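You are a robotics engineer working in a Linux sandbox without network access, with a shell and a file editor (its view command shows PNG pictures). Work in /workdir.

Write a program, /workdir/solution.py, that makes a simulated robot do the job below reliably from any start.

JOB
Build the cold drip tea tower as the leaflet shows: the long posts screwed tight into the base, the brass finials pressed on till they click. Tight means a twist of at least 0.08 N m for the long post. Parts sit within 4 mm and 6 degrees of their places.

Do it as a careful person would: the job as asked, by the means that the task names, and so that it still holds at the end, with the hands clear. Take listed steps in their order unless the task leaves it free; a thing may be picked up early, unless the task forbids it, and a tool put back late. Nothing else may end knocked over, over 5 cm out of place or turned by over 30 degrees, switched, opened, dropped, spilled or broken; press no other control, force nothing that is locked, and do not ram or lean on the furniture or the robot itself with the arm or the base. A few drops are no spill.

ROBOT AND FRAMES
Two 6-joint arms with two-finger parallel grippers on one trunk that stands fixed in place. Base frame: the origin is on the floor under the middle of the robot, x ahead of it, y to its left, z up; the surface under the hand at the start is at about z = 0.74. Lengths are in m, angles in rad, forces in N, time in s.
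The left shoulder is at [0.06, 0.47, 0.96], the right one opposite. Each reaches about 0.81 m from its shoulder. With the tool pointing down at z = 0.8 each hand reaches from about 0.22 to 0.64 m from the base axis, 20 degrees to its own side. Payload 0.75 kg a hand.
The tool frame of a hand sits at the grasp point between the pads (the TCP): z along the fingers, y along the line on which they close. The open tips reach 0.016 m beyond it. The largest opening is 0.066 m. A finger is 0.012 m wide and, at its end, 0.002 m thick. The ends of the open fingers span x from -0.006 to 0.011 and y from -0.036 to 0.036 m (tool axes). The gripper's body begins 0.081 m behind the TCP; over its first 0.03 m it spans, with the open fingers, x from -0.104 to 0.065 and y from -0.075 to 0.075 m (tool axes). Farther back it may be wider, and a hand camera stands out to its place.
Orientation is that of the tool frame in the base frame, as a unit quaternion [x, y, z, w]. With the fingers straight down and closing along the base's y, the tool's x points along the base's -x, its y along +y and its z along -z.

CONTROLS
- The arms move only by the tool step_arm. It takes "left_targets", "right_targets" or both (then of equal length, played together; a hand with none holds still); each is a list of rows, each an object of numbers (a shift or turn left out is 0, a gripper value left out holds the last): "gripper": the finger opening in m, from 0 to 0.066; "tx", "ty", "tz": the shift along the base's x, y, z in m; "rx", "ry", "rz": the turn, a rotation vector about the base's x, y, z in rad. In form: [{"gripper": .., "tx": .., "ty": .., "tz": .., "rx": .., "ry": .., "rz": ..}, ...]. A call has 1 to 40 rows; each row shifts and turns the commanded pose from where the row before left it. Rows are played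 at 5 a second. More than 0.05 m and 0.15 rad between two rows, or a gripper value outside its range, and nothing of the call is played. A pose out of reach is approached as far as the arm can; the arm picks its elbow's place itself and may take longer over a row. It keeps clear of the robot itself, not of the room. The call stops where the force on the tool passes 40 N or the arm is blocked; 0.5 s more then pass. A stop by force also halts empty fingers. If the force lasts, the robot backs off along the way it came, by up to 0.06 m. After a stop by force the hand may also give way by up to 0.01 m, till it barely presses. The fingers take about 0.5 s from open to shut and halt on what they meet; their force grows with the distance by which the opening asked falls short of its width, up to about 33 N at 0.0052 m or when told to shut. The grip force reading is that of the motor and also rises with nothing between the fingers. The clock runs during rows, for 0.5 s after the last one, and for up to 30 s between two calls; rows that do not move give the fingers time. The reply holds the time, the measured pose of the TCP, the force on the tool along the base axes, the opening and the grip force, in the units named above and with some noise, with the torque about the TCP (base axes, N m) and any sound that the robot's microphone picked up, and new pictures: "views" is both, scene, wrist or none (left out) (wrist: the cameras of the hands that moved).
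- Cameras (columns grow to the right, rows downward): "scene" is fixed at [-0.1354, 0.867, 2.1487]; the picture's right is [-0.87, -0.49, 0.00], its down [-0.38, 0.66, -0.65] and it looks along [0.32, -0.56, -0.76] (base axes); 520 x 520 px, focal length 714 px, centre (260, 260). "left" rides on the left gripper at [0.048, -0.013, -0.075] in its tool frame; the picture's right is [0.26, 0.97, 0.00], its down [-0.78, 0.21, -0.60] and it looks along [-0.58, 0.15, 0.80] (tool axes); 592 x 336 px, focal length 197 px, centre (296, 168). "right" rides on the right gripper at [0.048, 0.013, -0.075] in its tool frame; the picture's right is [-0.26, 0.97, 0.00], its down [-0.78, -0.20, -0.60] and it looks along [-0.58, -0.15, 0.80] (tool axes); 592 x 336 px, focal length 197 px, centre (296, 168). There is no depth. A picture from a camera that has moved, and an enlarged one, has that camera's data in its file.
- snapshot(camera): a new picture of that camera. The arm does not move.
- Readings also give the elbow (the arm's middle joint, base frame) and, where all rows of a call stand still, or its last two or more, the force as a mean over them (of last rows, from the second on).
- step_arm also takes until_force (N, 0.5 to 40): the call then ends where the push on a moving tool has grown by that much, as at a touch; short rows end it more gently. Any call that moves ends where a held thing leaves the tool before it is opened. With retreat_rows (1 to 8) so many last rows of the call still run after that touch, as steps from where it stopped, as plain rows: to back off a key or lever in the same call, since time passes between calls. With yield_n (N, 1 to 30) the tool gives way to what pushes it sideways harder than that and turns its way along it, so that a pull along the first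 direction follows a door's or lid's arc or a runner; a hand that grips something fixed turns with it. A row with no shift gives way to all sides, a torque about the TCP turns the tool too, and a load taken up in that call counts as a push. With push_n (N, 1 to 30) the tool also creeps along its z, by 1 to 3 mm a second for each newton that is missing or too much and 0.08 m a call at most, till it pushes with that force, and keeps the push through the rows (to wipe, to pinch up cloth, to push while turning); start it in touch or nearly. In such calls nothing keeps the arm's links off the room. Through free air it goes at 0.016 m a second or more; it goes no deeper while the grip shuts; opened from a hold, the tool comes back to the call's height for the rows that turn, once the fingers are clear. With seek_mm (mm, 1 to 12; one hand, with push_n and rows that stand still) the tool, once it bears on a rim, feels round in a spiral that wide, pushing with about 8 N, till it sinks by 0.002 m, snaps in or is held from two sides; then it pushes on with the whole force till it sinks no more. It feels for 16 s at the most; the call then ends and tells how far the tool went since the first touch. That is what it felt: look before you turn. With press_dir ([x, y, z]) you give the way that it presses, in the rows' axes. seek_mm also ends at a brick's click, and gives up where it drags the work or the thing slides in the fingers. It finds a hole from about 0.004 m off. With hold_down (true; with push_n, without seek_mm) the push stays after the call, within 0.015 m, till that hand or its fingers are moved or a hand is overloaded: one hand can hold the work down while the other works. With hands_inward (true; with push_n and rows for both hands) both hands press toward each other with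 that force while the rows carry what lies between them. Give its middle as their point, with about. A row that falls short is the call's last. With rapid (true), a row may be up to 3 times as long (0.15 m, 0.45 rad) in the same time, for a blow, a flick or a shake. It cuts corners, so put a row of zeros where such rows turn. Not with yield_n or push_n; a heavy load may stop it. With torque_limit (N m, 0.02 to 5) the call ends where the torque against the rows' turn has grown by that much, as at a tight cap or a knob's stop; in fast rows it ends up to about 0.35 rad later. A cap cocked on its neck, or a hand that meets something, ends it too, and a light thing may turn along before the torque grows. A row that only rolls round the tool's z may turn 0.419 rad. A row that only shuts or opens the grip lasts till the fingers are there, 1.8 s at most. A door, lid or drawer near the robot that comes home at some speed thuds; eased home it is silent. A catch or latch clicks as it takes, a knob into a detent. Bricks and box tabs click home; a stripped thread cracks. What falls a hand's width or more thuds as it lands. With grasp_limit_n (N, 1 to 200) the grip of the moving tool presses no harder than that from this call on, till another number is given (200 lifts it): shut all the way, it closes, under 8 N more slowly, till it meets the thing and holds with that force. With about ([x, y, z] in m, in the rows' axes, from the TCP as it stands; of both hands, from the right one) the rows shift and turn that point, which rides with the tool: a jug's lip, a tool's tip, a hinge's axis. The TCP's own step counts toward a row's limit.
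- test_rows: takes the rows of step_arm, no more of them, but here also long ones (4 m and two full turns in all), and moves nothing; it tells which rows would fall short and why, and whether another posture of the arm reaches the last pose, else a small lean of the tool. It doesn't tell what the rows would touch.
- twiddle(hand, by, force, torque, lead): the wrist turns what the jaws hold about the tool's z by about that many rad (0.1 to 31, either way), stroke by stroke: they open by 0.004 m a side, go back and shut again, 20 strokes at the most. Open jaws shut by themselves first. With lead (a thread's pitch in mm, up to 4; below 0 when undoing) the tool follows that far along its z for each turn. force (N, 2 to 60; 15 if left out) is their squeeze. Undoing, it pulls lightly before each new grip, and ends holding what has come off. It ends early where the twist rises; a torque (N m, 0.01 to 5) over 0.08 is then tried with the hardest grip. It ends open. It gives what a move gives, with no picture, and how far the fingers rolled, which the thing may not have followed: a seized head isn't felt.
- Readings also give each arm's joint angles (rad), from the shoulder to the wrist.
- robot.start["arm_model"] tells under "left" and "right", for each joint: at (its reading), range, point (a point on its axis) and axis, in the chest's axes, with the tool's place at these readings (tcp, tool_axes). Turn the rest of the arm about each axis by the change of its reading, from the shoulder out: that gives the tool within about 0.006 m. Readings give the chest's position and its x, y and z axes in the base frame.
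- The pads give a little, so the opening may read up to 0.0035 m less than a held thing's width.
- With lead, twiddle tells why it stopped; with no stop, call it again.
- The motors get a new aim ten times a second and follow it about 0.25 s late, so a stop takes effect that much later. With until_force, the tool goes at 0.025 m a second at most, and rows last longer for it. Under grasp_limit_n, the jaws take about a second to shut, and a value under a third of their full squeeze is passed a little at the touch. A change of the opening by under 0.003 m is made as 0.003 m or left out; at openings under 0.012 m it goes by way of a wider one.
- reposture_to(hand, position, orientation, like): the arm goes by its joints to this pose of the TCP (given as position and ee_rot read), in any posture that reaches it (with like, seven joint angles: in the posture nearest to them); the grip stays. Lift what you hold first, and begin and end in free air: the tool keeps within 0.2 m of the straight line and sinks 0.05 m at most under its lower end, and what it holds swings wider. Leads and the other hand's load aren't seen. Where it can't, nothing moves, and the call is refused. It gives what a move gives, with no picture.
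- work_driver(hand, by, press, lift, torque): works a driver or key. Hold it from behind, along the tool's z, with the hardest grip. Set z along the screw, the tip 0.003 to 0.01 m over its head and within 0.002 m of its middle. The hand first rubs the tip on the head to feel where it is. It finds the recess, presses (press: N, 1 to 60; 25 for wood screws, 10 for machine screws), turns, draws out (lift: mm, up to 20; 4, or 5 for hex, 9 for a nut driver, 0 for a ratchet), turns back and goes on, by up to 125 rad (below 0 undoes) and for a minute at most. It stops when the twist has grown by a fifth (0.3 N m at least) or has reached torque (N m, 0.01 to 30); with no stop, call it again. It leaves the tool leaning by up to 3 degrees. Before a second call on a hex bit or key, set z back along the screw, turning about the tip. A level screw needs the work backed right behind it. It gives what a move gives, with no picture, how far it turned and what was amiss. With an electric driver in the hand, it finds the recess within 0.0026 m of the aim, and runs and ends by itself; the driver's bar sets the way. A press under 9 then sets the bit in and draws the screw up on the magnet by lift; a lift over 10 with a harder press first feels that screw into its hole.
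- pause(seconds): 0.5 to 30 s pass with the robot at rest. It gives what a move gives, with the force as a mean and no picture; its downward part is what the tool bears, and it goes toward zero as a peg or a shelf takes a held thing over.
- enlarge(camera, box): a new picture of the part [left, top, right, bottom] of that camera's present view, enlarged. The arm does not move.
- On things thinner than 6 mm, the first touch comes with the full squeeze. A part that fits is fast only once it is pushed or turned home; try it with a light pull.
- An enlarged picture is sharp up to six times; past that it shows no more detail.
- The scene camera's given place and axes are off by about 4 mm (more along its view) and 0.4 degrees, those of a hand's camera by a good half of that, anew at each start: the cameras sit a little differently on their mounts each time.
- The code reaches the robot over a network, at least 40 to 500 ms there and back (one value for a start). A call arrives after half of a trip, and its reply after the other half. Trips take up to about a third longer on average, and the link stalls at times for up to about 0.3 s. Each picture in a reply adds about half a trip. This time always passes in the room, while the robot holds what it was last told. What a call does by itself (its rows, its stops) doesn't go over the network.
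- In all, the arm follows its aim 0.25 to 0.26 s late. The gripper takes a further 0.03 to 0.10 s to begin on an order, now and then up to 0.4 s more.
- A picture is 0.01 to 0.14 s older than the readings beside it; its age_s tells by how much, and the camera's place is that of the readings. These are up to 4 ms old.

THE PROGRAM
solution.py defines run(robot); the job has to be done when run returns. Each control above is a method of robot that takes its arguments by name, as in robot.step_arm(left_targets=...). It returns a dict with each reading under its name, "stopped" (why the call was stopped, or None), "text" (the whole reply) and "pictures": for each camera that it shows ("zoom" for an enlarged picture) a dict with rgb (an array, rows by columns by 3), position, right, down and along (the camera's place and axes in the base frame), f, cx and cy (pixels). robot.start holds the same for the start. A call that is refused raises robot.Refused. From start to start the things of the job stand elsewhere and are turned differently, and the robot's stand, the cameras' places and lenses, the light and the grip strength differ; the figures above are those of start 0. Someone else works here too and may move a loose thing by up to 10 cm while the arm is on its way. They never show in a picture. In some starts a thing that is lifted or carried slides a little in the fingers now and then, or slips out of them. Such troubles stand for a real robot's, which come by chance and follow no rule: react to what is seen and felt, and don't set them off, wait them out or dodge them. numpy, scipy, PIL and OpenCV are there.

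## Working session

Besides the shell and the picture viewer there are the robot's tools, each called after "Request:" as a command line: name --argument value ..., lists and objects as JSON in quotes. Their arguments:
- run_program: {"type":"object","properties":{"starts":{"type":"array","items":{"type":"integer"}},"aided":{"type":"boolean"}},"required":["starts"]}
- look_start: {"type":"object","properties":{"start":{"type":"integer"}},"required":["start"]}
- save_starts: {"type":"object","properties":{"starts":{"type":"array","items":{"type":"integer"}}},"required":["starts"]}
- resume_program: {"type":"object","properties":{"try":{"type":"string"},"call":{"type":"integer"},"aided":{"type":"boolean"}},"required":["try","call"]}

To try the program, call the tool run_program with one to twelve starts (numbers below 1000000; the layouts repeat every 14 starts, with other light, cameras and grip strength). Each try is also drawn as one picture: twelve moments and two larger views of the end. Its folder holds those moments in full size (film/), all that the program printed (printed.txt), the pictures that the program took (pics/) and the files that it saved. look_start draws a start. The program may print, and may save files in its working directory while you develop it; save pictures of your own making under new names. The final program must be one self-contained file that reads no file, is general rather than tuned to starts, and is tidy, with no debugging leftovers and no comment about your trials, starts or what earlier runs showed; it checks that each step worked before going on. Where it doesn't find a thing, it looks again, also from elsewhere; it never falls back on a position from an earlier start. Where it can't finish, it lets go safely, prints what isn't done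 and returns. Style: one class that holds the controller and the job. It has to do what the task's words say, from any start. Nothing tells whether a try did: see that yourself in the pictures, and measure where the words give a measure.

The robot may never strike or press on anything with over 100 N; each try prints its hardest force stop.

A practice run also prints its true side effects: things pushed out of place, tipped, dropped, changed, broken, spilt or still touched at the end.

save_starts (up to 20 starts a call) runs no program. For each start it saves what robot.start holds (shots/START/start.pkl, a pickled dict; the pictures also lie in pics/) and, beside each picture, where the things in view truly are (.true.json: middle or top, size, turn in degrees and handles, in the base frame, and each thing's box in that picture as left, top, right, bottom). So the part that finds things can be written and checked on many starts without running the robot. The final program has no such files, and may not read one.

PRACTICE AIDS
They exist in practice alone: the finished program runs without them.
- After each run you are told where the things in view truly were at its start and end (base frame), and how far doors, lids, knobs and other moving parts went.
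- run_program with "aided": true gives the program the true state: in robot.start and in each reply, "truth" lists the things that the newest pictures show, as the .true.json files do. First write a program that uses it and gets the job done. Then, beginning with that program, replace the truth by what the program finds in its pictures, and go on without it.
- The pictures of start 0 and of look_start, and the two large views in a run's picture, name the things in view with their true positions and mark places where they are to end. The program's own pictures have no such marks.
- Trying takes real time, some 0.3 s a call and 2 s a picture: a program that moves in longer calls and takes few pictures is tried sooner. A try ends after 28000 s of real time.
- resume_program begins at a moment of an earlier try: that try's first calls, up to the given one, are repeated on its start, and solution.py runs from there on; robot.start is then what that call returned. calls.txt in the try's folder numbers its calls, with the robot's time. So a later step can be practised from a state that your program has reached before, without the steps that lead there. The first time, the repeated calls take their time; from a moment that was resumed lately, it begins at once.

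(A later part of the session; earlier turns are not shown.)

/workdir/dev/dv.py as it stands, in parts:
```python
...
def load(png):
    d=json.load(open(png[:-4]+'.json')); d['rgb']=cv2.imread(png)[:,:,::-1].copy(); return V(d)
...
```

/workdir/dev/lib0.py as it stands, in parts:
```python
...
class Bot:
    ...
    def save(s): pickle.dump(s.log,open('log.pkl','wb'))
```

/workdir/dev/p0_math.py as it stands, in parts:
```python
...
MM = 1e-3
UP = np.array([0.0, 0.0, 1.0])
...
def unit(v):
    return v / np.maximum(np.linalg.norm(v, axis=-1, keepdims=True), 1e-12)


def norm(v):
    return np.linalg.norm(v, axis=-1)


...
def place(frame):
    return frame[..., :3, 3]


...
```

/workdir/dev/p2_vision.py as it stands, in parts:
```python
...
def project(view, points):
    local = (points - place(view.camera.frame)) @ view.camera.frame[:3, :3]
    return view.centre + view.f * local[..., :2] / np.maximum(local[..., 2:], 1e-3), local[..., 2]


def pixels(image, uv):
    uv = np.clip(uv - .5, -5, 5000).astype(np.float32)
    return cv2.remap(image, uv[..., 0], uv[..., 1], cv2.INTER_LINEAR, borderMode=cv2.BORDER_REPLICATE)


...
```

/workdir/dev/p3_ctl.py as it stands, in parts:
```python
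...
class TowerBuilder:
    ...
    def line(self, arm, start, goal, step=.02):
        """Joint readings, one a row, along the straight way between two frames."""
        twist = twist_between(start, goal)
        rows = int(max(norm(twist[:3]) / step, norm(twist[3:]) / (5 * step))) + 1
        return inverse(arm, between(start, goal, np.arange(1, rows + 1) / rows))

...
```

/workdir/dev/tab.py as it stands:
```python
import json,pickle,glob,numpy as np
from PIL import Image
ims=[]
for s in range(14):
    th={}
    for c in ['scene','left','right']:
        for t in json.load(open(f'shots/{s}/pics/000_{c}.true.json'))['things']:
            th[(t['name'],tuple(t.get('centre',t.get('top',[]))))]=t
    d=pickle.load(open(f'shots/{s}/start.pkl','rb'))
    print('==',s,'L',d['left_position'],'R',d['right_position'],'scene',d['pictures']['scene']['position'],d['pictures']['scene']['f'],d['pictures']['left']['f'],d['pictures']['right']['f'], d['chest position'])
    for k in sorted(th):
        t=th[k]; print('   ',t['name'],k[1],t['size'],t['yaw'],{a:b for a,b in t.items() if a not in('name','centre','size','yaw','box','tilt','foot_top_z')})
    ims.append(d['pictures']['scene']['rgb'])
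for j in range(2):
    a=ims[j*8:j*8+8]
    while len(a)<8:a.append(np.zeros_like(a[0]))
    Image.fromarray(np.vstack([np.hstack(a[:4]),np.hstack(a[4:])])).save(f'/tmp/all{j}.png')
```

```bash
cd /workdir; ls runs/015_start6 runs/015_start6/film; cat runs/015_start6/printed.txt; cat dev/mont.py dev/dv.py; python3 dev/tab.py; cat shots/6/pics/000_scene.true.json | head -60
```

```text
runs/015_start6:
calls.txt
d001_leftfinial.png
d002_leftfinial.png
d003_leftlid.png
d004_leftlid.png
d005_leftshelf.png
d006_leftshelf.png
d007_rightflask.png
d008_rightflask.png
d009_rightglass.png
d010_rightglass.png
d011_rightglobe.png
d012_rightglobe.png
d013_rightcup.png
d014_rightcup.png
d015_rightshortpost.png
d016_rightshortpost.png
d017_rightlongpost.png
d018_rightlongpost.png
film
film.png
pics
printed.txt
solution.py
views.pkl

runs/015_start6/film:
00_79s.png
01_84s.png
02_92s.png
03_98s.png
04_104s.png
05_113s.png
06_121s.png
07_132s.png
08_142s.png
09_150s.png
10_158s.png
11_165s.png
finial True cpu 0.1 d 0.127 el 0.43 [-0.2  0.9  1.3 -1.3  1.1  1.8]
  cal True 378 [ 1.   0.2 -0.9 -1.  -1.5  1. ]
finial True cpu 0.1 d 0.133 el 0.71 [-0.3  0.8  1.4 -1.2  1.   2.4]
  cal True 303 [ 0.1  0.4  0.1 -1.9 -1.1  1.6]
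lid True cpu 0.1 d 0.144 el 0.37 [-0.1  0.9  1.5 -1.3  1.1  1.7]
  cal False 412 [-0.1 -0.7 -0.1  0.3 -0.7  0. ]
lid True cpu 0.1 d 0.135 el 0.72 [-0.3  0.7  1.6 -1.2  0.9  1.8]
  cal True 460 [ 0.4  0.3  0.4  0.6  2.2 -0.5]
shelf True cpu 0.4 d 0.187 el 0.19 [ 0.   0.8  1.9 -1.1  1.6  2.4]
  cal False 628 [-1.  -0.6  0.8  1.   0.3 -0. ]
shelf True cpu 0.1 d 0.205 el 0.67 [-0.1  0.4  1.9 -0.8  1.4  1.9]
  cal True 462 [-0.8 -0.6 -0.3 -2.9 -1.8 -0.8]
  [23 step_arm] None ["right hand out of reach, approached as far as the arm can: row 32 (row 32: the arm would meet the robot's body; short by 0.019 m and 0.07 rad)"]
flask True cpu 0.8 d 0.157 el 0.33 [ 1.6  0.3  2.6 -1.8  1.2  2.5]
  cal True 896 [-2.1  1.2  0.3  2.   4.3  2.9]
flask True cpu 0.1 d 0.164 el 0.68 [ 1.5  0.2  2.5 -1.9  0.9  1.2]
  cal True 521 [-0.6 -1.1 -0.4  4.7  0.1 -1.6]
glass True cpu 0.4 d 0.179 el 0.21 [ 0.9  0.5  2.2 -1.4  1.   2.4]
  cal True 93 [-1.2  0.3  0.3 -4.1  2.1 -1.2]
glass True cpu 0.3 d 0.153 el 0.74 [ 0.7  0.5  1.8 -1.1  1.3  2.3]
  cal False 13 [ 0.2 -0.3  3.7 -0.2 -5.1  0.4]
globe True cpu 0.1 d 0.145 el 0.35 [ 1.1  0.5  2.2 -0.8  1.7  2.7]
  cal False 0 [0. 0. 0. 0. 0. 0.]
globe True cpu 0.1 d 0.189 el 0.75 [ 1.   0.   2.3 -0.6  1.4  2.4]
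  cal False 0 [0. 0. 0. 0. 0. 0.]
  [41 step_arm] None ["right hand out of reach, approached as far as the arm can: row 15 (row 15: the arm would meet the robot's body; short by 0.006 m and 0.07 rad)"]
cup True cpu 0.1 d 0.169 el 0.31 [ 1.4  0.6  2.5 -1.2  1.5  2.6]
  cal True 223 [ 0.1  0.5  0.2 -1.3 -3.3  0.8]
cup True cpu 0.4 d 0.163 el 0.53 [ 1.   0.7  1.7 -0.8  1.7  1.7]
  cal False 31 [-0.5 -0.   0.8 -0.5 -1.3  0.1]
short post True cpu 0.4 d 0.235 el -0.07 [ 1.3  1.1  1.1 -1.2  1.7  1.7]
  cal True 621 [ 0.8  1.1 -0.9 -8.8 -4.2 -1.4]
short post True cpu 0.1 d 0.173 el 0.66 [ 1.   0.7  1.2 -0.8  1.6  1.9]
  cal True 383 [-0.5 -0.4  2.4  0.9 -2.4 -1. ]
long post True cpu 0.1 d 0.241 el 0.07 [ 1.2  0.9  1.4 -1.5  1.5  1.4]
  cal True 174 [-1.   0.1  0.6 -5.4 -1.5  2.5]
long post True cpu 0.1 d 0.228 el 0.59 [ 1.1  0.7  1.3 -1.3  1.2  0.6]
  cal False 40 [ 0.6 -0.4  2.3  2.1 -4.4 -2.5]
import sys,numpy as np
from PIL import Image,ImageDraw
def mont(files,out,cols=3,scale=1.0,label=True):
    ims=[Image.open(f).convert('RGB') for f in files]
    if scale!=1: ims=[i.resize((int(i.width*scale),int(i.height*scale)),Image.LANCZOS) for i in ims]
    w=max(i.width for i in ims);h=max(i.height for i in ims)
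    rows=(len(ims)+cols-1)//cols
    M=Image.new('RGB',(w*cols,h*rows))
    for k,(i,f) in enumerate(zip(ims,files)):
        M.paste(i,((k%cols)*w,(k//cols)*h))
        if label: ImageDraw.Draw(M).text(((k%cols)*w+3,(k//cols)*h+3),f.split('/')[-1],fill=(0,0,255))
    M.save(out)
if __name__=='__main__':
    mont(sys.argv[4:],sys.argv[1],int(sys.argv[2]),float(sys.argv[3]))
import numpy as np, cv2, pickle, json
from scipy.optimize import least_squares
from kin import *
np.set_printoptions(precision=2,suppress=True,linewidth=200)
class V:
    def __init__(s,d):
        s.rgb=d['rgb']; s.p=np.array(d['position'],float); s.R=Rot.from_matrix(np.array([d['right'],d['down'],d['along']]).T).as_matrix()
        s.f=d['f']; s.c=np.array([d['cx'],d['cy']]); s.img=cv2.GaussianBlur(s.rgb.astype(np.float32),(0,0),.7)
    def px(s,P,x=None):
        p,R=(s.p,s.R) if x is None else (s.p+x[:3],rv(x[3:6])@s.R)
        d=(P-p)@R; return s.c+s.f*d[...,:2]/d[...,2:]
    def at(s,uv):
        uv=(uv-.5).astype(np.float32); return cv2.remap(s.img,uv[...,0],uv[...,1],cv2.INTER_LINEAR,borderMode=cv2.BORDER_REPLICATE)
def load(png):
    d=json.load(open(png[:-4]+'.json')); d['rgb']=cv2.imread(png)[:,:,::-1].copy(); return V(d)
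def circle(c,r,n=60,a0=0,a1=2*np.pi):
    a=np.linspace(a0,a1,n,endpoint=False)+(a1-a0)/n/2; u=np.c_[np.cos(a),np.sin(a),0*a]
    return np.array(c)+r*u,np.c_[-u[:,1],u[:,0],0*a]
def find(v,P,T,L,pol,x=None):
    uv=v.px(P,x); t=v.px(P+1e-4*T,x)-uv; t/=np.linalg.norm(t,axis=1)[:,None]; n=np.c_[-t[:,1],t[:,0]]
    s=np.arange(-L-1,L+1.01,.5); I=v.at(uv[:,None]+s[None,:,None]*n[:,None])
    g=I[:,2:]-I[:,:-2]; s=s[1:-1]; m=np.linalg.norm(g,axis=2)
    m=m*((g.sum(2)*pol[:,None])>=0)
    k=np.argmax((m*np.exp(-.5*(s/L)**2))[:,1:-1],1)+1; i=np.arange(len(k))
    a,b,c=m[i,k-1],m[i,k],m[i,k+1]; off=s[k]+.5*np.clip(.5*(a-c)/np.minimum(a-2*b+c,-1e-6),-1,1)
    H,W=v.rgb.shape[:2]; ok=(b>5)&(b>=a)&(b>=c)&(uv[:,0]>3)&(uv[:,1]>3)&(uv[:,0]<W-3)&(uv[:,1]<H-3)
    return uv+off[:,None]*n,n,ok
def grid(v,c,half,z0,z1,sc=4,x=None,along=None):
    "picture resampled on the upright plane through c that faces the camera; sc px per mm"
    d=np.array(c[:2])-v.p[:2]; d/=np.linalg.norm(d); e=np.array([d[1],-d[0],0])
    a=np.arange(-half,half,1e-3/sc); z=np.arange(z1,z0,-1e-3/sc)
    P=np.array([c[0],c[1],0])+a[None,:,None]*e+z[:,None,None]*np.array([0,0,1])
    im=v.at(v.px(P,x)).clip(0,255).astype(np.uint8).copy()
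    for k in range(int(np.ceil(z0*100)),int(z1*100)+1):
        y=int((z1-k/100)*1e3*sc); cv2.line(im,(0,y),(12,y),(0,0,255),1); cv2.putText(im,str(k*10),(14,y+4),0,.35,(0,0,255))
    return im
== 0 L [0.3331, 0.1189, 1.0463] R [0.3457, -0.2351, 1.0613] scene [-0.1354  0.867   2.1487] 714.3 196.7 196.7 [-0.0001, -0.0, 0.9601]
    brass finial (0.287, -0.035, 0.763) [0.024, 0.024, 0.026] 145.0 {}
    brass finial (0.406, 0.268, 0.763) [0.024, 0.024, 0.026] -88.0 {}
    brass finial (0.473, 0.082, 0.763) [0.024, 0.024, 0.026] -36.0 {}
    globe lid (0.595, 0.084, 0.765) [0.052, 0.052, 0.031] 177.0 {}
    leaf glass (0.328, -0.265, 0.786) [0.065, 0.063, 0.072] -173.0 {}
    long post (0.565, -0.38, 0.836) [0.019, 0.019, 0.158] 90.0 {}
    long post (0.565, -0.31, 0.836) [0.019, 0.019, 0.158] 90.0 {}
    long post (0.565, -0.24, 0.836) [0.019, 0.019, 0.158] 90.0 {}
    ring shelf (0.34, 0.115, 0.767) [0.163, 0.164, 0.01] -90.0 {}
    ring shelf (0.52, 0.215, 0.767) [0.163, 0.164, 0.01] -90.0 {}
    short post (0.47, -0.38, 0.802) [0.019, 0.019, 0.105] -90.0 {}
    short post (0.47, -0.31, 0.802) [0.019, 0.019, 0.105] -90.0 {}
    short post (0.47, -0.24, 0.802) [0.019, 0.019, 0.105] -90.0 {}
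    tea flask (0.469, -0.464, 0.795) [0.08, 0.08, 0.09] -35.0 {}
    tower base (0.435, -0.09, 0.761) [0.163, 0.164, 0.022] -90.0 {}
    water globe (0.35, -0.44, 0.817) [0.092, 0.09, 0.126] -90.0 {}
== 1 L [0.3861, 0.1567, 0.9642] R [0.3214, -0.7223, 1.0613] scene [0.1988 0.5084 1.6864] 447.9 196.7 196.7 [0.0001, -0.0001, 0.9599]
    brass finial (0.406, 0.335, 0.763) [0.024, 0.024, 0.026] 83.0 {}
    brass finial (0.456, 0.199, 0.763) [0.024, 0.024, 0.026] 82.0 {}
    brass finial (0.514, 0.15, 0.763) [0.024, 0.024, 0.026] -148.0 {}
    drip tower board (0.435, 0.01, 0.765) [0.82, 0.37, 0.05] -90.0 {}
    leaf glass (0.485, -0.367, 0.786) [0.065, 0.063, 0.072] -18.0 {}
    long post (0.565, -0.28, 0.836) [0.019, 0.019, 0.158] 90.0 {}
    long post (0.565, -0.21, 0.836) [0.019, 0.019, 0.158] 90.0 {}
    long post (0.565, -0.14, 0.836) [0.019, 0.019, 0.158] 90.0 {}
    ring shelf (0.34, 0.215, 0.767) [0.163, 0.164, 0.01] -90.0 {}
    ring shelf (0.52, 0.315, 0.767) [0.163, 0.164, 0.01] -90.0 {}
    short post (0.47, -0.28, 0.802) [0.019, 0.019, 0.105] -90.0 {}
    short post (0.47, -0.21, 0.802) [0.019, 0.019, 0.105] -90.0 {}
    short post (0.47, -0.14, 0.802) [0.019, 0.019, 0.105] -90.0 {}
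    tea flask (0.32, -0.198, 0.795) [0.08, 0.08, 0.09] 7.0 {}
    tower base (0.435, 0.01, 0.761) [0.163, 0.164, 0.022] -90.0 {}
    water globe (0.35, -0.34, 0.817) [0.092, 0.09, 0.126] -90.0 {}
== 2 L [0.3414, 0.0929, 1.011] R [0.3168, -0.1563, 1.0649] scene [ 0.107  -0.8697  1.8114] 699.8 196.7 196.7 [-0.0001, -0.0, 0.9599]
    brass finial (0.35, 0.053, 0.763) [0.024, 0.024, 0.026] 49.0 {}
    brass finial (0.51, 0.148, 0.763) [0.024, 0.024, 0.026] -174.0 {}
    brass finial (0.666, 0.165, 0.763) [0.024, 0.024, 0.026] 161.0 {}
    globe lid (0.625, -0.03, 0.765) [0.052, 0.052, 0.031] -90.0 {}
    leaf glass (0.517, -0.36, 0.786) [0.065, 0.063, 0.072] 86.0 {}
    long post (0.615, -0.28, 0.836) [0.019, 0.019, 0.158] 90.0 {}
    long post (0.615, -0.21, 0.836) [0.019, 0.019, 0.158] 90.0 {}
    long post (0.615, -0.14, 0.836) [0.019, 0.019, 0.158] 90.0 {}
    ring shelf (0.39, 0.215, 0.767) [0.163, 0.164, 0.01] -90.0 {}
    ring shelf (0.57, 0.315, 0.767) [0.163, 0.164, 0.01] -90.0 {}
    short post (0.52, -0.28, 0.802) [0.019, 0.019, 0.105] -90.0 {}
    short post (0.52, -0.21, 0.802) [0.019, 0.019, 0.105] -90.0 {}
    short post (0.52, -0.14, 0.802) [0.019, 0.019, 0.105] -90.0 {}
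    tea flask (0.358, -0.16, 0.795) [0.08, 0.08, 0.09] -166.0 {}
    tower base (0.485, 0.01, 0.761) [0.163, 0.164, 0.022] -90.0 {}
    water globe (0.344, -0.413, 0.803) [0.092, 0.09, 0.126] -109.0 {}
== 3 L [0.3396, 0.0959, 0.984] R [0.3619, -0.209, 1.0519] scene [-0.0485  0.8243  2.2611] 714.3 196.7 196.7 [0.0001, -0.0001, 0.96]
    brass finial (0.369, 0.089, 0.763) [0.024, 0.024, 0.026] -168.0 {}
    brass finial (0.443, 0.329, 0.763) [0.024, 0.024, 0.026] 5.0 {}
    brass finial (0.549, 0.145, 0.763) [0.024, 0.024, 0.026] 26.0 {}
    globe lid (0.625, -0.03, 0.765) [0.052, 0.052, 0.031] -90.0 {}
    leaf glass (0.583, -0.387, 0.786) [0.065, 0.063, 0.072] 34.0 {}
    long post (0.615, -0.28, 0.836) [0.019, 0.019, 0.158] 90.0 {}
    long post (0.615, -0.21, 0.836) [0.019, 0.019, 0.158] 90.0 {}
    long post (0.615, -0.14, 0.836) [0.019, 0.019, 0.158] 90.0 {}
    ring shelf (0.39, 0.215, 0.767) [0.163, 0.164, 0.01] -90.0 {}
    ring shelf (0.57, 0.315, 0.767) [0.163, 0.164, 0.01] -90.0 {}
    short post (0.52, -0.28, 0.802) [0.019, 0.019, 0.105] -90.0 {}
    short post (0.52, -0.21, 0.802) [0.019, 0.019, 0.105] -90.0 {}
    short post (0.52, -0.14, 0.802) [0.019, 0.019, 0.105] -90.0 {}
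    tea flask (0.335, -0.013, 0.795) [0.08, 0.08, 0.09] -65.0 {}
    tower base (0.485, 0.01, 0.761) [0.163, 0.164, 0.022] -90.0 {}
    water globe (0.423, -0.21, 0.813) [0.092, 0.09, 0.126] -170.0 {}
== 4 L [0.3505, 0.0407, 0.9944] R [0.387, -0.3037, 0.9991] scene [0.2836 0.5169 1.5384] 509.8 196.7 196.7 [-0.0001, 0.0, 0.96]
    brass finial (0.359, -0.019, 0.763) [0.024, 0.024, 0.026] 45.0 {}
    brass finial (0.656, -0.34, 0.763) [0.024, 0.024, 0.026] 95.0 {}
    brass finial (0.656, 0.104, 0.763) [0.024, 0.024, 0.026] -57.0 {}
    globe lid (0.538, 0.078, 0.765) [0.052, 0.052, 0.031] -56.0 {}
    leaf glass (0.44, -0.354, 0.786) [0.065, 0.063, 0.072] 24.0 {}
    long post (0.615, -0.38, 0.836) [0.019, 0.019, 0.158] 90.0 {}
    long post (0.615, -0.31, 0.836) [0.019, 0.019, 0.158] 90.0 {}
    long post (0.615, -0.24, 0.836) [0.019, 0.019, 0.158] 90.0 {}
    ring shelf (0.39, 0.115, 0.767) [0.163, 0.164, 0.01] -90.0 {}
    ring shelf (0.57, 0.215, 0.767) [0.163, 0.164, 0.01] -90.0 {}
    short post (0.52, -0.38, 0.802) [0.019, 0.019, 0.105] -90.0 {}
    short post (0.52, -0.31, 0.802) [0.019, 0.019, 0.105] -90.0 {}
    short post (0.52, -0.24, 0.802) [0.019, 0.019, 0.105] -90.0 {}
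    tea flask (0.335, -0.141, 0.795) [0.08, 0.08, 0.09] 163.0 {}
    tower base (0.485, -0.09, 0.761) [0.163, 0.164, 0.022] -90.0 {}
    water globe (0.328, -0.466, 0.813) [0.092, 0.09, 0.126] 81.0 {}
== 5 L [0.2677, 0.112, 1.0662] R [0.3261, -0.1362, 1.0488] scene [0.3165 0.6579 1.5494] 497.6 196.7 196.7 [-0.0, -0.0, 0.9599]
    brass finial (0.502, 0.23, 0.763) [0.024, 0.024, 0.026] 72.0 {}
    brass finial (0.574, 0.247, 0.763) [0.024, 0.024, 0.026] -56.0 {}
    brass finial (0.664, 0.212, 0.763) [0.024, 0.024, 0.026] 111.0 {}
    globe lid (0.35, -0.067, 0.765) [0.052, 0.052, 0.031] -142.0 {}
    leaf glass (0.514, -0.321, 0.786) [0.065, 0.063, 0.072] -82.0 {}
    long post (0.615, -0.23, 0.836) [0.019, 0.019, 0.158] 90.0 {}
    long post (0.615, -0.16, 0.836) [0.019, 0.019, 0.158] 90.0 {}
    long post (0.615, -0.09, 0.836) [0.019, 0.019, 0.158] 90.0 {}
    ring shelf (0.39, 0.265, 0.767) [0.163, 0.164, 0.01] -90.0 {}
    ring shelf (0.57, 0.365, 0.767) [0.163, 0.164, 0.01] -90.0 {}
    short post (0.52, -0.23, 0.802) [0.019, 0.019, 0.105] -90.0 {}
    short post (0.52, -0.16, 0.802) [0.019, 0.019, 0.105] -90.0 {}
    short post (0.52, -0.09, 0.802) [0.019, 0.019, 0.105] -90.0 {}
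    tea flask (0.33, 0.047, 0.795) [0.08, 0.08, 0.09] -110.0 {}
    tower base (0.485, 0.06, 0.761) [0.163, 0.164, 0.022] -90.0 {}
    water globe (0.379, -0.169, 0.813) [0.092, 0.09, 0.126] -97.0 {}
== 6 L [0.3358, 0.111, 1.0326] R [0.3025, -0.7384, 0.9944] scene [ 0.0458 -0.6378  1.7819] 612.0 196.7 196.7 [-0.0, 0.0001, 0.9598]
    brass finial (0.58, 0.055, 0.763) [0.024, 0.024, 0.026] 90.0 {}
    brass finial (0.58, 0.115, 0.763) [0.024, 0.024, 0.026] 90.0 {}
    brass finial (0.585, 0.163, 0.763) [0.024, 0.024, 0.026] 53.0 {}
    globe lid (0.513, 0.175, 0.765) [0.052, 0.052, 0.031] 132.0 {}
    leaf glass (0.479, -0.359, 0.786) [0.065, 0.063, 0.072] 92.0 {}
    long post (0.565, -0.28, 0.836) [0.019, 0.019, 0.158] 90.0 {}
    long post (0.565, -0.21, 0.836) [0.019, 0.019, 0.158] 90.0 {}
    long post (0.565, -0.14, 0.836) [0.019, 0.019, 0.158] 90.0 {}
    ring shelf (0.34, 0.215, 0.767) [0.163, 0.164, 0.01] -90.0 {}
    ring shelf (0.52, 0.315, 0.767) [0.163, 0.164, 0.01] -90.0 {}
    short post (0.47, -0.28, 0.802) [0.019, 0.019, 0.105] -90.0 {}
    short post (0.47, -0.21, 0.802) [0.019, 0.019, 0.105] -90.0 {}
    short post (0.47, -0.14, 0.802) [0.019, 0.019, 0.105] -90.0 {}
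    tea flask (0.298, -0.155, 0.795) [0.08, 0.08, 0.09] -57.0 {}
    water globe (0.285, -0.414, 0.803) [0.092, 0.09, 0.126] 63.0 {}
    wiper cage (0.47, -0.8, 0.775) [0.108, 0.108, 0.07] -90.0 {}
== 7 L [0.3414, 0.2418, 1.0288] R [0.3546, -0.678, 0.9539] scene [ 0.1984 -0.8339  1.6695] 672.9 196.7 196.7 [-0.0001, 0.0001, 0.96]
    brass finial (0.554, 0.22, 0.763) [0.024, 0.024, 0.026] -157.0 {}
    brass finial (0.606, 0.253, 0.763) [0.024, 0.024, 0.026] -97.0 {}
    brass finial (0.63, 0.165, 0.763) [0.024, 0.024, 0.026] 90.0 {}
    globe lid (0.625, 0.02, 0.765) [0.052, 0.052, 0.031] -90.0 {}
    leaf glass (0.311, 0.079, 0.786) [0.065, 0.063, 0.072] 178.0 {}
    long post (0.615, -0.23, 0.836) [0.019, 0.019, 0.158] 90.0 {}
    long post (0.615, -0.16, 0.836) [0.019, 0.019, 0.158] 90.0 {}
    long post (0.615, -0.09, 0.836) [0.019, 0.019, 0.158] 90.0 {}
    ring shelf (0.39, 0.265, 0.767) [0.163, 0.164, 0.01] -90.0 {}
    ring shelf (0.57, 0.365, 0.767) [0.163, 0.164, 0.01] -90.0 {}
    short post (0.52, -0.23, 0.802) [0.019, 0.019, 0.105] -90.0 {}
    short post (0.52, -0.16, 0.802) [0.019, 0.019, 0.105] -90.0 {}
    short post (0.52, -0.09, 0.802) [0.019, 0.019, 0.105] -90.0 {}
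    tea flask (0.38, -0.09, 0.795) [0.08, 0.08, 0.09] -90.0 {}
    water globe (0.452, -0.357, 0.803) [0.092, 0.09, 0.126] -178.0 {}
    wiper cage (0.52, -0.75, 0.775) [0.108, 0.108, 0.07] -90.0 {}
== 8 L [0.3094, 0.1722, 1.0834] R [0.3242, -0.1408, 1.0522] scene [0.3608 0.6815 1.5375] 489.6 196.7 196.7 [-0.0001, -0.0001, 0.9602]
    brass finial (0.511, 0.219, 0.763) [0.024, 0.024, 0.026] -163.0 {}
    brass finial (0.569, 0.256, 0.763) [0.024, 0.024, 0.026] 7.0 {}
    brass finial (0.601, 0.203, 0.763) [0.024, 0.024, 0.026] -120.0 {}
    globe lid (0.625, 0.02, 0.765) [0.052, 0.052, 0.031] -90.0 {}
    leaf glass (0.529, -0.316, 0.786) [0.065, 0.063, 0.072] -101.0 {}
    long post (0.615, -0.23, 0.836) [0.019, 0.019, 0.158] 90.0 {}
    long post (0.615, -0.16, 0.836) [0.019, 0.019, 0.158] 90.0 {}
    long post (0.615, -0.09, 0.836) [0.019, 0.019, 0.158] 90.0 {}
    ring shelf (0.39, 0.265, 0.767) [0.163, 0.164, 0.01] -90.0 {}
    ring shelf (0.57, 0.365, 0.767) [0.163, 0.164, 0.01] -90.0 {}
    short post (0.52, -0.23, 0.802) [0.019, 0.019, 0.105] -90.0 {}
    short post (0.52, -0.16, 0.802) [0.019, 0.019, 0.105] -90.0 {}
    short post (0.52, -0.09, 0.802) [0.019, 0.019, 0.105] -90.0 {}
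    tea flask (0.336, 0.004, 0.795) [0.08, 0.08, 0.09] -177.0 {}
    tower base (0.485, 0.06, 0.761) [0.163, 0.164, 0.022] -90.0 {}
    water globe (0.432, -0.198, 0.813) [0.092, 0.09, 0.126] -91.0 {}
== 9 L [0.3177, 0.1556, 1.0515] R [0.4245, -0.7562, 1.008] scene [ 0.0337 -0.7624  1.683 ] 714.3 196.7 196.7 [-0.0, 0.0001, 0.9603]
    brass finial (0.454, 0.423, 0.763) [0.024, 0.024, 0.026] 55.0 {}
    brass finial (0.63, 0.105, 0.763) [0.024, 0.024, 0.026] 90.0 {}
    brass finial (0.701, 0.207, 0.751) [0.024, 0.024, 0.026] -125.0 {}
    globe lid (0.321, 0.043, 0.765) [0.052, 0.052, 0.031] -4.0 {}
    leaf glass (0.595, -0.328, 0.786) [0.065, 0.063, 0.072] -42.0 {}
    long post (0.615, -0.23, 0.836) [0.019, 0.019, 0.158] 90.0 {}
    long post (0.615, -0.16, 0.836) [0.019, 0.019, 0.158] 90.0 {}
    long post (0.615, -0.09, 0.836) [0.019, 0.019, 0.158] 90.0 {}
    ring shelf (0.39, 0.265, 0.767) [0.163, 0.164, 0.01] -90.0 {}
    ring shelf (0.57, 0.365, 0.767) [0.163, 0.164, 0.01] -90.0 {}
    short post (0.52, -0.23, 0.802) [0.019, 0.019, 0.105] -90.0 {}
    short post (0.52, -0.16, 0.802) [0.019, 0.019, 0.105] -90.0 {}
    short post (0.52, -0.09, 0.802) [0.019, 0.019, 0.105] -90.0 {}
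    tea flask (0.32, -0.16, 0.795) [0.08, 0.08, 0.09] 176.0 {}
    water globe (0.45, -0.341, 0.813) [0.092, 0.09, 0.126] -163.0 {}
    wiper cage (0.52, -0.75, 0.775) [0.108, 0.108, 0.07] -90.0 {}
== 10 L [0.2882, 0.0154, 1.0521] R [0.4043, -0.3432, 1.0074] scene [0.1874 0.5814 1.4417] 536.6 196.7 196.7 [0.0001, -0.0001, 0.9598]
    brass finial (0.384, 0.264, 0.763) [0.024, 0.024, 0.026] 22.0 {}
    brass finial (0.463, 0.086, 0.763) [0.024, 0.024, 0.026] -17.0 {}
    brass finial (0.505, 0.089, 0.763) [0.024, 0.024, 0.026] 6.0 {}
    globe lid (0.277, -0.158, 0.765) [0.052, 0.052, 0.031] -95.0 {}
    leaf glass (0.534, -0.491, 0.786) [0.065, 0.063, 0.072] 83.0 {}
    long post (0.565, -0.38, 0.836) [0.019, 0.019, 0.158] 90.0 {}
    long post (0.565, -0.31, 0.836) [0.019, 0.019, 0.158] 90.0 {}
    long post (0.565, -0.24, 0.836) [0.019, 0.019, 0.158] 90.0 {}
    ring shelf (0.34, 0.115, 0.767) [0.163, 0.164, 0.01] -90.0 {}
    ring shelf (0.52, 0.215, 0.767) [0.163, 0.164, 0.01] -90.0 {}
    short post (0.47, -0.38, 0.802) [0.019, 0.019, 0.105] -90.0 {}
    short post (0.47, -0.31, 0.802) [0.019, 0.019, 0.105] -90.0 {}
    short post (0.47, -0.24, 0.802) [0.019, 0.019, 0.105] -90.0 {}
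    tea flask (0.33, -0.24, 0.795) [0.08, 0.08, 0.09] -90.0 {}
    tower base (0.435, -0.09, 0.761) [0.163, 0.164, 0.022] -90.0 {}
    water globe (0.347, -0.352, 0.813) [0.092, 0.09, 0.126] 107.0 {}
== 11 L [0.3269, 0.1358, 1.044] R [0.3227, -0.1454, 1.0586] scene [ 0.0165 -0.9799  1.6851] 714.3 196.7 196.7 [0.0, 0.0001, 0.9598]
    brass finial (0.493, 0.153, 0.763) [0.024, 0.024, 0.026] -19.0 {}
    brass finial (0.58, 0.055, 0.763) [0.024, 0.024, 0.026] 90.0 {}
    brass finial (0.671, 0.176, 0.753) [0.024, 0.024, 0.026] -21.0 {}
    globe lid (0.575, -0.03, 0.765) [0.052, 0.052, 0.031] -90.0 {}
    leaf glass (0.27, 0.006, 0.786) [0.065, 0.063, 0.072] -51.0 {}
    long post (0.565, -0.28, 0.836) [0.019, 0.019, 0.158] 90.0 {}
    long post (0.565, -0.21, 0.836) [0.019, 0.019, 0.158] 90.0 {}
    long post (0.565, -0.14, 0.836) [0.019, 0.019, 0.158] 90.0 {}
    ring shelf (0.34, 0.215, 0.767) [0.163, 0.164, 0.01] -90.0 {}
    ring shelf (0.52, 0.315, 0.767) [0.163, 0.164, 0.01] -90.0 {}
    short post (0.47, -0.28, 0.802) [0.019, 0.019, 0.105] -90.0 {}
    short post (0.47, -0.21, 0.802) [0.019, 0.019, 0.105] -90.0 {}
    short post (0.47, -0.14, 0.802) [0.019, 0.019, 0.105] -90.0 {}
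    tea flask (0.282, -0.123, 0.795) [0.08, 0.08, 0.09] 114.0 {}
    tower base (0.435, 0.01, 0.761) [0.163, 0.164, 0.022] -90.0 {}
    water globe (0.295, -0.384, 0.813) [0.092, 0.09, 0.126] -46.0 {}
== 12 L [0.3024, 0.1846, 1.0723] R [0.3358, -0.7034, 0.9854] scene [0.0678 0.3951 1.764 ] 509.7 196.7 196.7 [-0.0, -0.0001, 0.9601]
    brass finial (0.504, 0.248, 0.763) [0.024, 0.024, 0.026] -64.0 {}
    brass finial (0.566, 0.19, 0.763) [0.024, 0.024, 0.026] 99.0 {}
    brass finial (0.665, 0.208, 0.763) [0.024, 0.024, 0.026] 23.0 {}
    globe lid (0.309, 0.021, 0.765) [0.052, 0.052, 0.031] 110.0 {}
    leaf glass (0.395, -0.222, 0.786) [0.065, 0.063, 0.072] 52.0 {}
    long post (0.615, -0.23, 0.836) [0.019, 0.019, 0.158] 90.0 {}
    long post (0.615, -0.16, 0.836) [0.019, 0.019, 0.158] 90.0 {}
    long post (0.615, -0.09, 0.836) [0.019, 0.019, 0.158] 90.0 {}
    ring shelf (0.39, 0.265, 0.767) [0.163, 0.164, 0.01] -90.0 {}
    ring shelf (0.57, 0.365, 0.767) [0.163, 0.164, 0.01] -90.0 {}
    short post (0.52, -0.23, 0.802) [0.019, 0.019, 0.105] -90.0 {}
    short post (0.52, -0.16, 0.802) [0.019, 0.019, 0.105] -90.0 {}
    short post (0.52, -0.09, 0.802) [0.019, 0.019, 0.105] -90.0 {}
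    tea flask (0.48, -0.365, 0.793) [0.08, 0.08, 0.09] -138.0 {}
    water globe (0.605, -0.317, 0.813) [0.092, 0.09, 0.126] -85.0 {}
    wiper cage (0.52, -0.75, 0.775) [0.108, 0.108, 0.07] -90.0 {}
== 13 L [0.2707, 0.1036, 1.0789] R [0.4624, -0.2952, 0.9923] scene [0.1211 0.6858 1.9228] 681.5 196.7 196.7 [-0.0002, -0.0, 0.96]
    brass finial (0.324, -0.023, 0.763) [0.024, 0.024, 0.026] -136.0 {}
    brass finial (0.58, 0.115, 0.763) [0.024, 0.024, 0.026] 90.0 {}
    brass finial (0.618, 0.183, 0.763) [0.024, 0.024, 0.026] -7.0 {}
    globe lid (0.497, 0.181, 0.765) [0.052, 0.052, 0.031] -90.0 {}
    leaf glass (0.641, -0.351, 0.781) [0.065, 0.063, 0.072] -121.0 {}
    long post (0.565, -0.28, 0.836) [0.019, 0.019, 0.158] 90.0 {}
    long post (0.565, -0.21, 0.836) [0.019, 0.019, 0.158] 90.0 {}
    long post (0.565, -0.14, 0.836) [0.019, 0.019, 0.158] 90.0 {}
    ring shelf (0.34, 0.215, 0.767) [0.163, 0.164, 0.01] -90.0 {}
    ring shelf (0.52, 0.315, 0.767) [0.163, 0.164, 0.01] -90.0 {}
    short post (0.47, -0.28, 0.802) [0.019, 0.019, 0.105] -90.0 {}
    short post (0.47, -0.21, 0.802) [0.019, 0.019, 0.105] -90.0 {}
    short post (0.47, -0.14, 0.802) [0.019, 0.019, 0.105] -90.0 {}
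    tea flask (0.29, -0.184, 0.795) [0.08, 0.08, 0.09] 18.0 {}
    tower base (0.435, 0.01, 0.761) [0.163, 0.164, 0.022] -90.0 {}
    water globe (0.448, -0.391, 0.813) [0.092, 0.09, 0.126] -139.0 {}
{"time_s": 0.0, "things": [{"name": "ring shelf", "centre": [0.52, 0.315, 0.767], "size": [0.163, 0.164, 0.01], "yaw": -90.0, "tilt": 0, "foot_top_z": [0.762, 0.772], "box": [194, 128, 263, 179]}, {"name": "ring shelf", "centre": [0.34, 0.215, 0.767], "size": [0.163, 0.164, 0.01], "yaw": -90.0, "tilt": 0, "foot_top_z": [0.762, 0.772], "box": [141, 181, 217, 241]}, {"name": "short post", "centre": [0.47, -0.14, 0.802], "size": [0.019, 0.019, 0.105], "yaw": -90.0, "tilt": 0, "foot_top_z": [0.75, 0.855], "box": [314, 275, 327, 311]}, {"name": "short post", "centre": [0.47, -0.21, 0.802], "size": [0.019, 0.019, 0.105], "yaw": -90.0, "tilt": 0, "foot_top_z": [0.75, 0.855], "box": [334, 302, 349, 337]}, {"name": "short post", "centre": [0.47, -0.28, 0.802], "size": [0.019, 0.019, 0.105], "yaw": -90.0, "tilt": 0, "foot_top_z": [0.75, 0.855], "box": [356, 332, 373, 366]}, {"name": "tea flask", "centre": [0.298, -0.155, 0.795], "size": [0.08, 0.08, 0.09], "yaw": -57.0, "tilt": 0, "foot_top_z": [0.75, 0.84], "box": [225, 317, 269, 371]}, {"name": "leaf glass", "centre": [0.479, -0.359, 0.786], "size": [0.065, 0.063, 0.072], "yaw": 92.0, "tilt": 0, "foot_top_z": [0.75, 0.822], "box": [375, 361, 414, 406]}, {"name": "water globe", "centre": [0.285, -0.414, 0.803], "size": [0.092, 0.09, 0.126], "yaw": 63.0, "tilt": 0, "foot_top_z": [0.74, 0.866], "box": [293, 433, 352, 493]}, {"name": "globe lid", "centre": [0.513, 0.175, 0.765], "size": [0.052, 0.052, 0.031], "yaw": 132.0, "tilt": 0, "foot_top_z": [0.75, 0.781], "box": [245, 184, 268, 203]}, {"name": "long post", "centre": [0.565, -0.14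, 0.836], "size": [0.019, 0.019, 0.158], "yaw": 90.0, "tilt": 0, "foot_top_z": [0.757, 0.915], "box": [354, 234, 372, 285]}, {"name": "brass finial", "centre": [0.585, 0.163, 0.763], "size": [0.024, 0.024, 0.026], "yaw": 53.0, "tilt": 0, "foot_top_z": [0.75, 0.776], "box": [281, 178, 291, 191]}, {"name": "long post", "centre": [0.565, -0.21, 0.836], "size": [0.019, 0.019, 0.158], "yaw": 90.0, "tilt": 0, "foot_top_z": [0.757, 0.915], "box": [375, 260, 396, 311]}, {"name": "brass finial", "centre": [0.58, 0.115, 0.763], "size": [0.024, 0.024, 0.026], "yaw": 90.0, "tilt": 0, "foot_top_z": [0.75, 0.776], "box": [291, 192, 301, 206]}, {"name": "long post", "centre": [0.565, -0.28, 0.836], "size": [0.019, 0.019, 0.158], "yaw": 90.0, "tilt": 0, "foot_top_z": [0.757, 0.915], "box": [398, 289, 422, 338]}, {"name": "brass finial", "centre": [0.58, 0.055, 0.763], "size": [0.024, 0.024, 0.026], "yaw": 90.0, "tilt": 0, "foot_top_z": [0.75, 0.776], "box": [305, 209, 316, 223]}, {"name": "wiper cage", "centre": [0.47, -0.8, 0.775], "size": [0.108, 0.108, 0.07], "yaw": -90.0, "tilt": 0, "foot_top_z": [0.74, 0.81]}]}
```

```bash
cd /workdir/runs/015_start6; python3 ../../dev/mont.py /tmp/m1.png 3 0.8 d001* d002* d003* d004* d005* d006* d007* d008* d009* d010* d011* d012*; python3 ../../dev/mont.py /tmp/m2.png 3 0.8 d013* d014* d015* d016* d017* d018*
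```

```text
(no output)
```

View /tmp/m1.png

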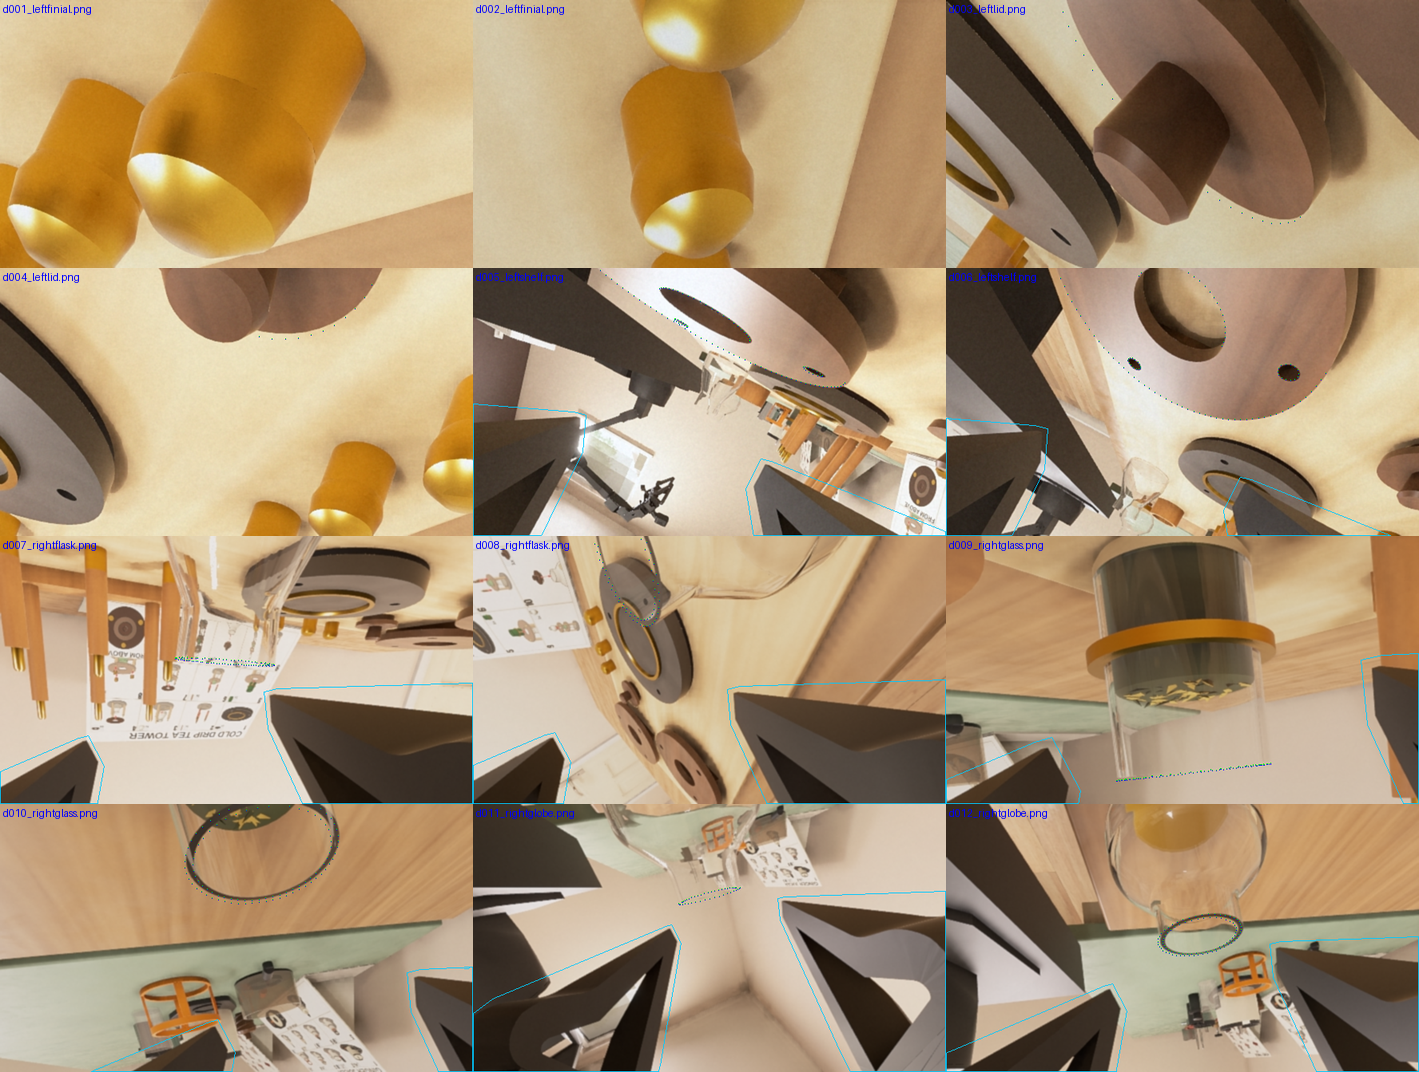

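View /tmp/m2.png

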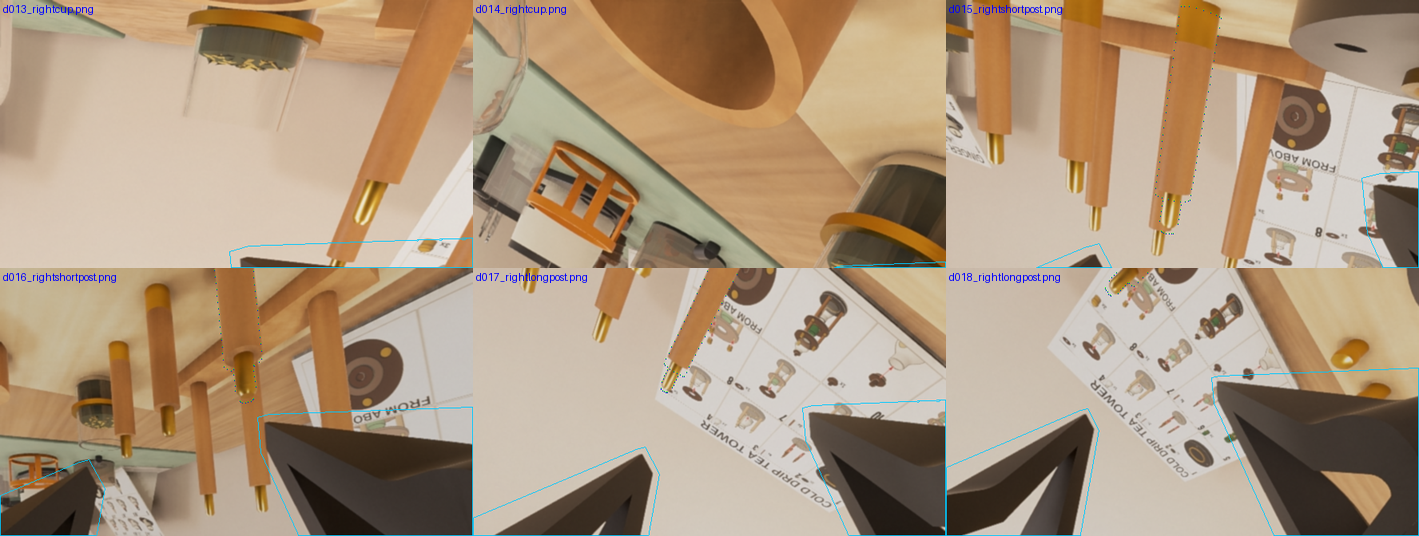

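```bash
cd /workdir/dev; cat > rect.py <<'E'
import sys,pickle
exec(open('/workdir/dev/p0_math.py').read()+open('/workdir/dev/p1_shapes.py').read()+open('/workdir/dev/p2_vision.py').read())
from PIL import Image
def rect(view,c,half,z0,z1,sc=5):
    d=unit((c-place(view.camera.frame))*[1,1,0]); e=np.array([d[1],-d[0],0])
    a=np.arange(-half,half,1/sc)*MM; z=np.arange(z1,z0,-1/sc)*MM
    P=c+a[None,:,None]*e+z[:,None,None]*UP
    uv,dep=project(view,P); im=pixels(view.rgb,uv).clip(0,255).astype(np.uint8).copy()
    im[((uv<0)|(uv>view.size)).any(-1)]=0
    for k in range(int(np.ceil(z0/10)),int(z1/10)+1):
        y=int((z1-k*10)*sc); cv2.line(im,(0,y),(10,y),(0,0,255),1); cv2.putText(im,str(k*10),(12,y+4),0,.35,(0,0,255))
    for k in range(-int(half/10),int(half/10)+1):
        x=int((half+k*10)*sc); cv2.line(im,(x,0),(x,8),(0,0,255),1)
    return im
E
python3 - <<'E'
exec(open('/workdir/dev/rect.py').read())
V=pickle.load(open('/workdir/runs/015_start6/views.pkl','rb'))
for k,(kind,F,v) in enumerate(V):
    e=place(v.camera.frame)-place(F); print(k,kind,place(F),'horiz',norm(e[:2]).round(3),'eye z',e[2].round(3),v.f)
ims=[rect(V[0][2],place(V[0][1]),30,-15,45,7),rect(V[2][2],place(V[2][1]),35,-15,45,7),rect(V[8][2],place(V[8][1]),42,-10,80,5)]
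H=max(i.shape[0] for i in ims); Image.fromarray(np.hstack([np.pad(i,((0,H-i.shape[0]),(0,4),(0,0))) for i in ims])).save('/tmp/r.png')
E
```

```text
0 finial [0.585 0.163 0.75 ] horiz 0.116 eye z 0.066 1066.6
1 finial [0.585 0.163 0.75 ] horiz 0.101 eye z 0.1 972.1
2 lid [0.513 0.175 0.75 ] horiz 0.134 eye z 0.067 849.5
3 lid [0.513 0.175 0.75 ] horiz 0.101 eye z 0.105 707.6
4 shelf [0.34  0.215 0.762] horiz 0.183 eye z 0.04 345.3
5 shelf [0.34  0.215 0.762] horiz 0.16 eye z 0.133 378.5
6 flask [ 0.298 -0.155  0.75 ] horiz 0.149 eye z 0.096 349.9
7 flask [ 0.298 -0.155  0.75 ] horiz 0.128 eye z 0.148 344.8
8 glass [ 0.479 -0.359  0.75 ] horiz 0.176 eye z 0.073 620.1
9 glass [ 0.479 -0.359  0.75 ] horiz 0.112 eye z 0.139 380.7
10 globe [ 0.285 -0.414  0.74 ] horiz 0.136 eye z 0.113 213.0
11 globe [ 0.285 -0.414  0.74 ] horiz 0.138 eye z 0.192 316.7
12 cup [ 0.35 -0.34  0.75] horiz 0.161 eye z 0.071 568.1
13 cup [ 0.35 -0.34  0.75] horiz 0.141 eye z 0.103 613.2
14 short post [ 0.47 -0.14  0.75] horiz 0.234 eye z 0.034 531.3
15 short post [ 0.47 -0.14  0.75] horiz 0.137 eye z 0.159 339.7
16 long post [ 0.565 -0.14   0.757] horiz 0.241 eye z 0.097 318.1
17 long post [ 0.565 -0.14   0.757] horiz 0.19 eye z 0.205 249.5
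```

View /tmp/r.png

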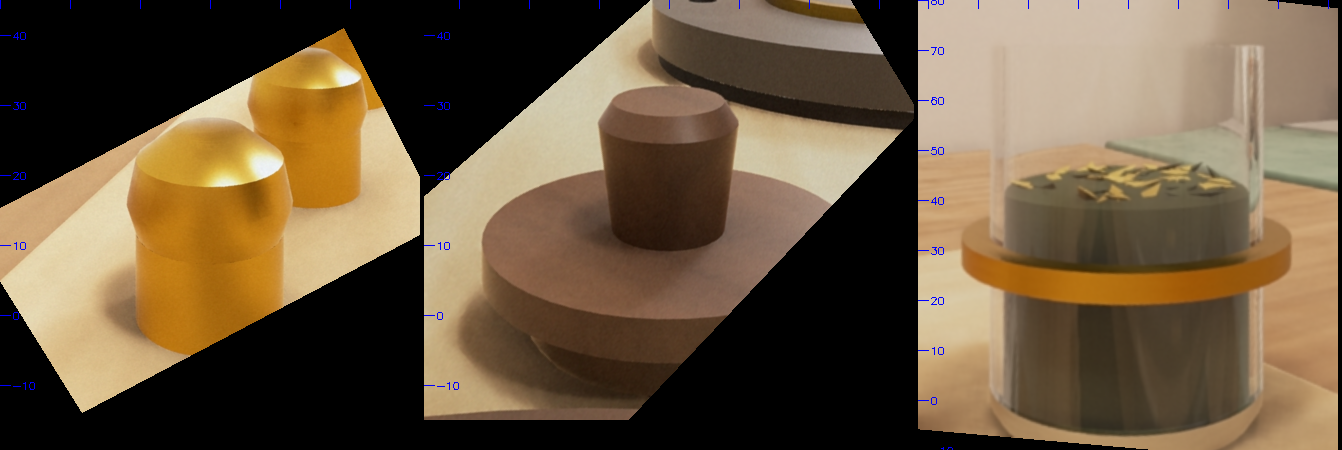

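```bash
cd /workdir/dev; python3 - <<'E'
exec(open('/workdir/dev/rect.py').read())
V=pickle.load(open('/workdir/runs/015_start6/views.pkl','rb'))
R=lambda k,*a:rect(V[k][2],place(V[k][1]),*a)
ims=[R(6,45,-10,100,4),R(11,55,-10,140,3.5),R(13,45,-10,70,4),R(14,20,-5,115,5),R(16,20,50,170,5)]
H=max(i.shape[0] for i in ims); Image.fromarray(np.hstack([np.pad(i,((0,H-i.shape[0]),(0,4),(0,0))) for i in ims])).save('/tmp/r.png')
E
```

```text
(no output)
```

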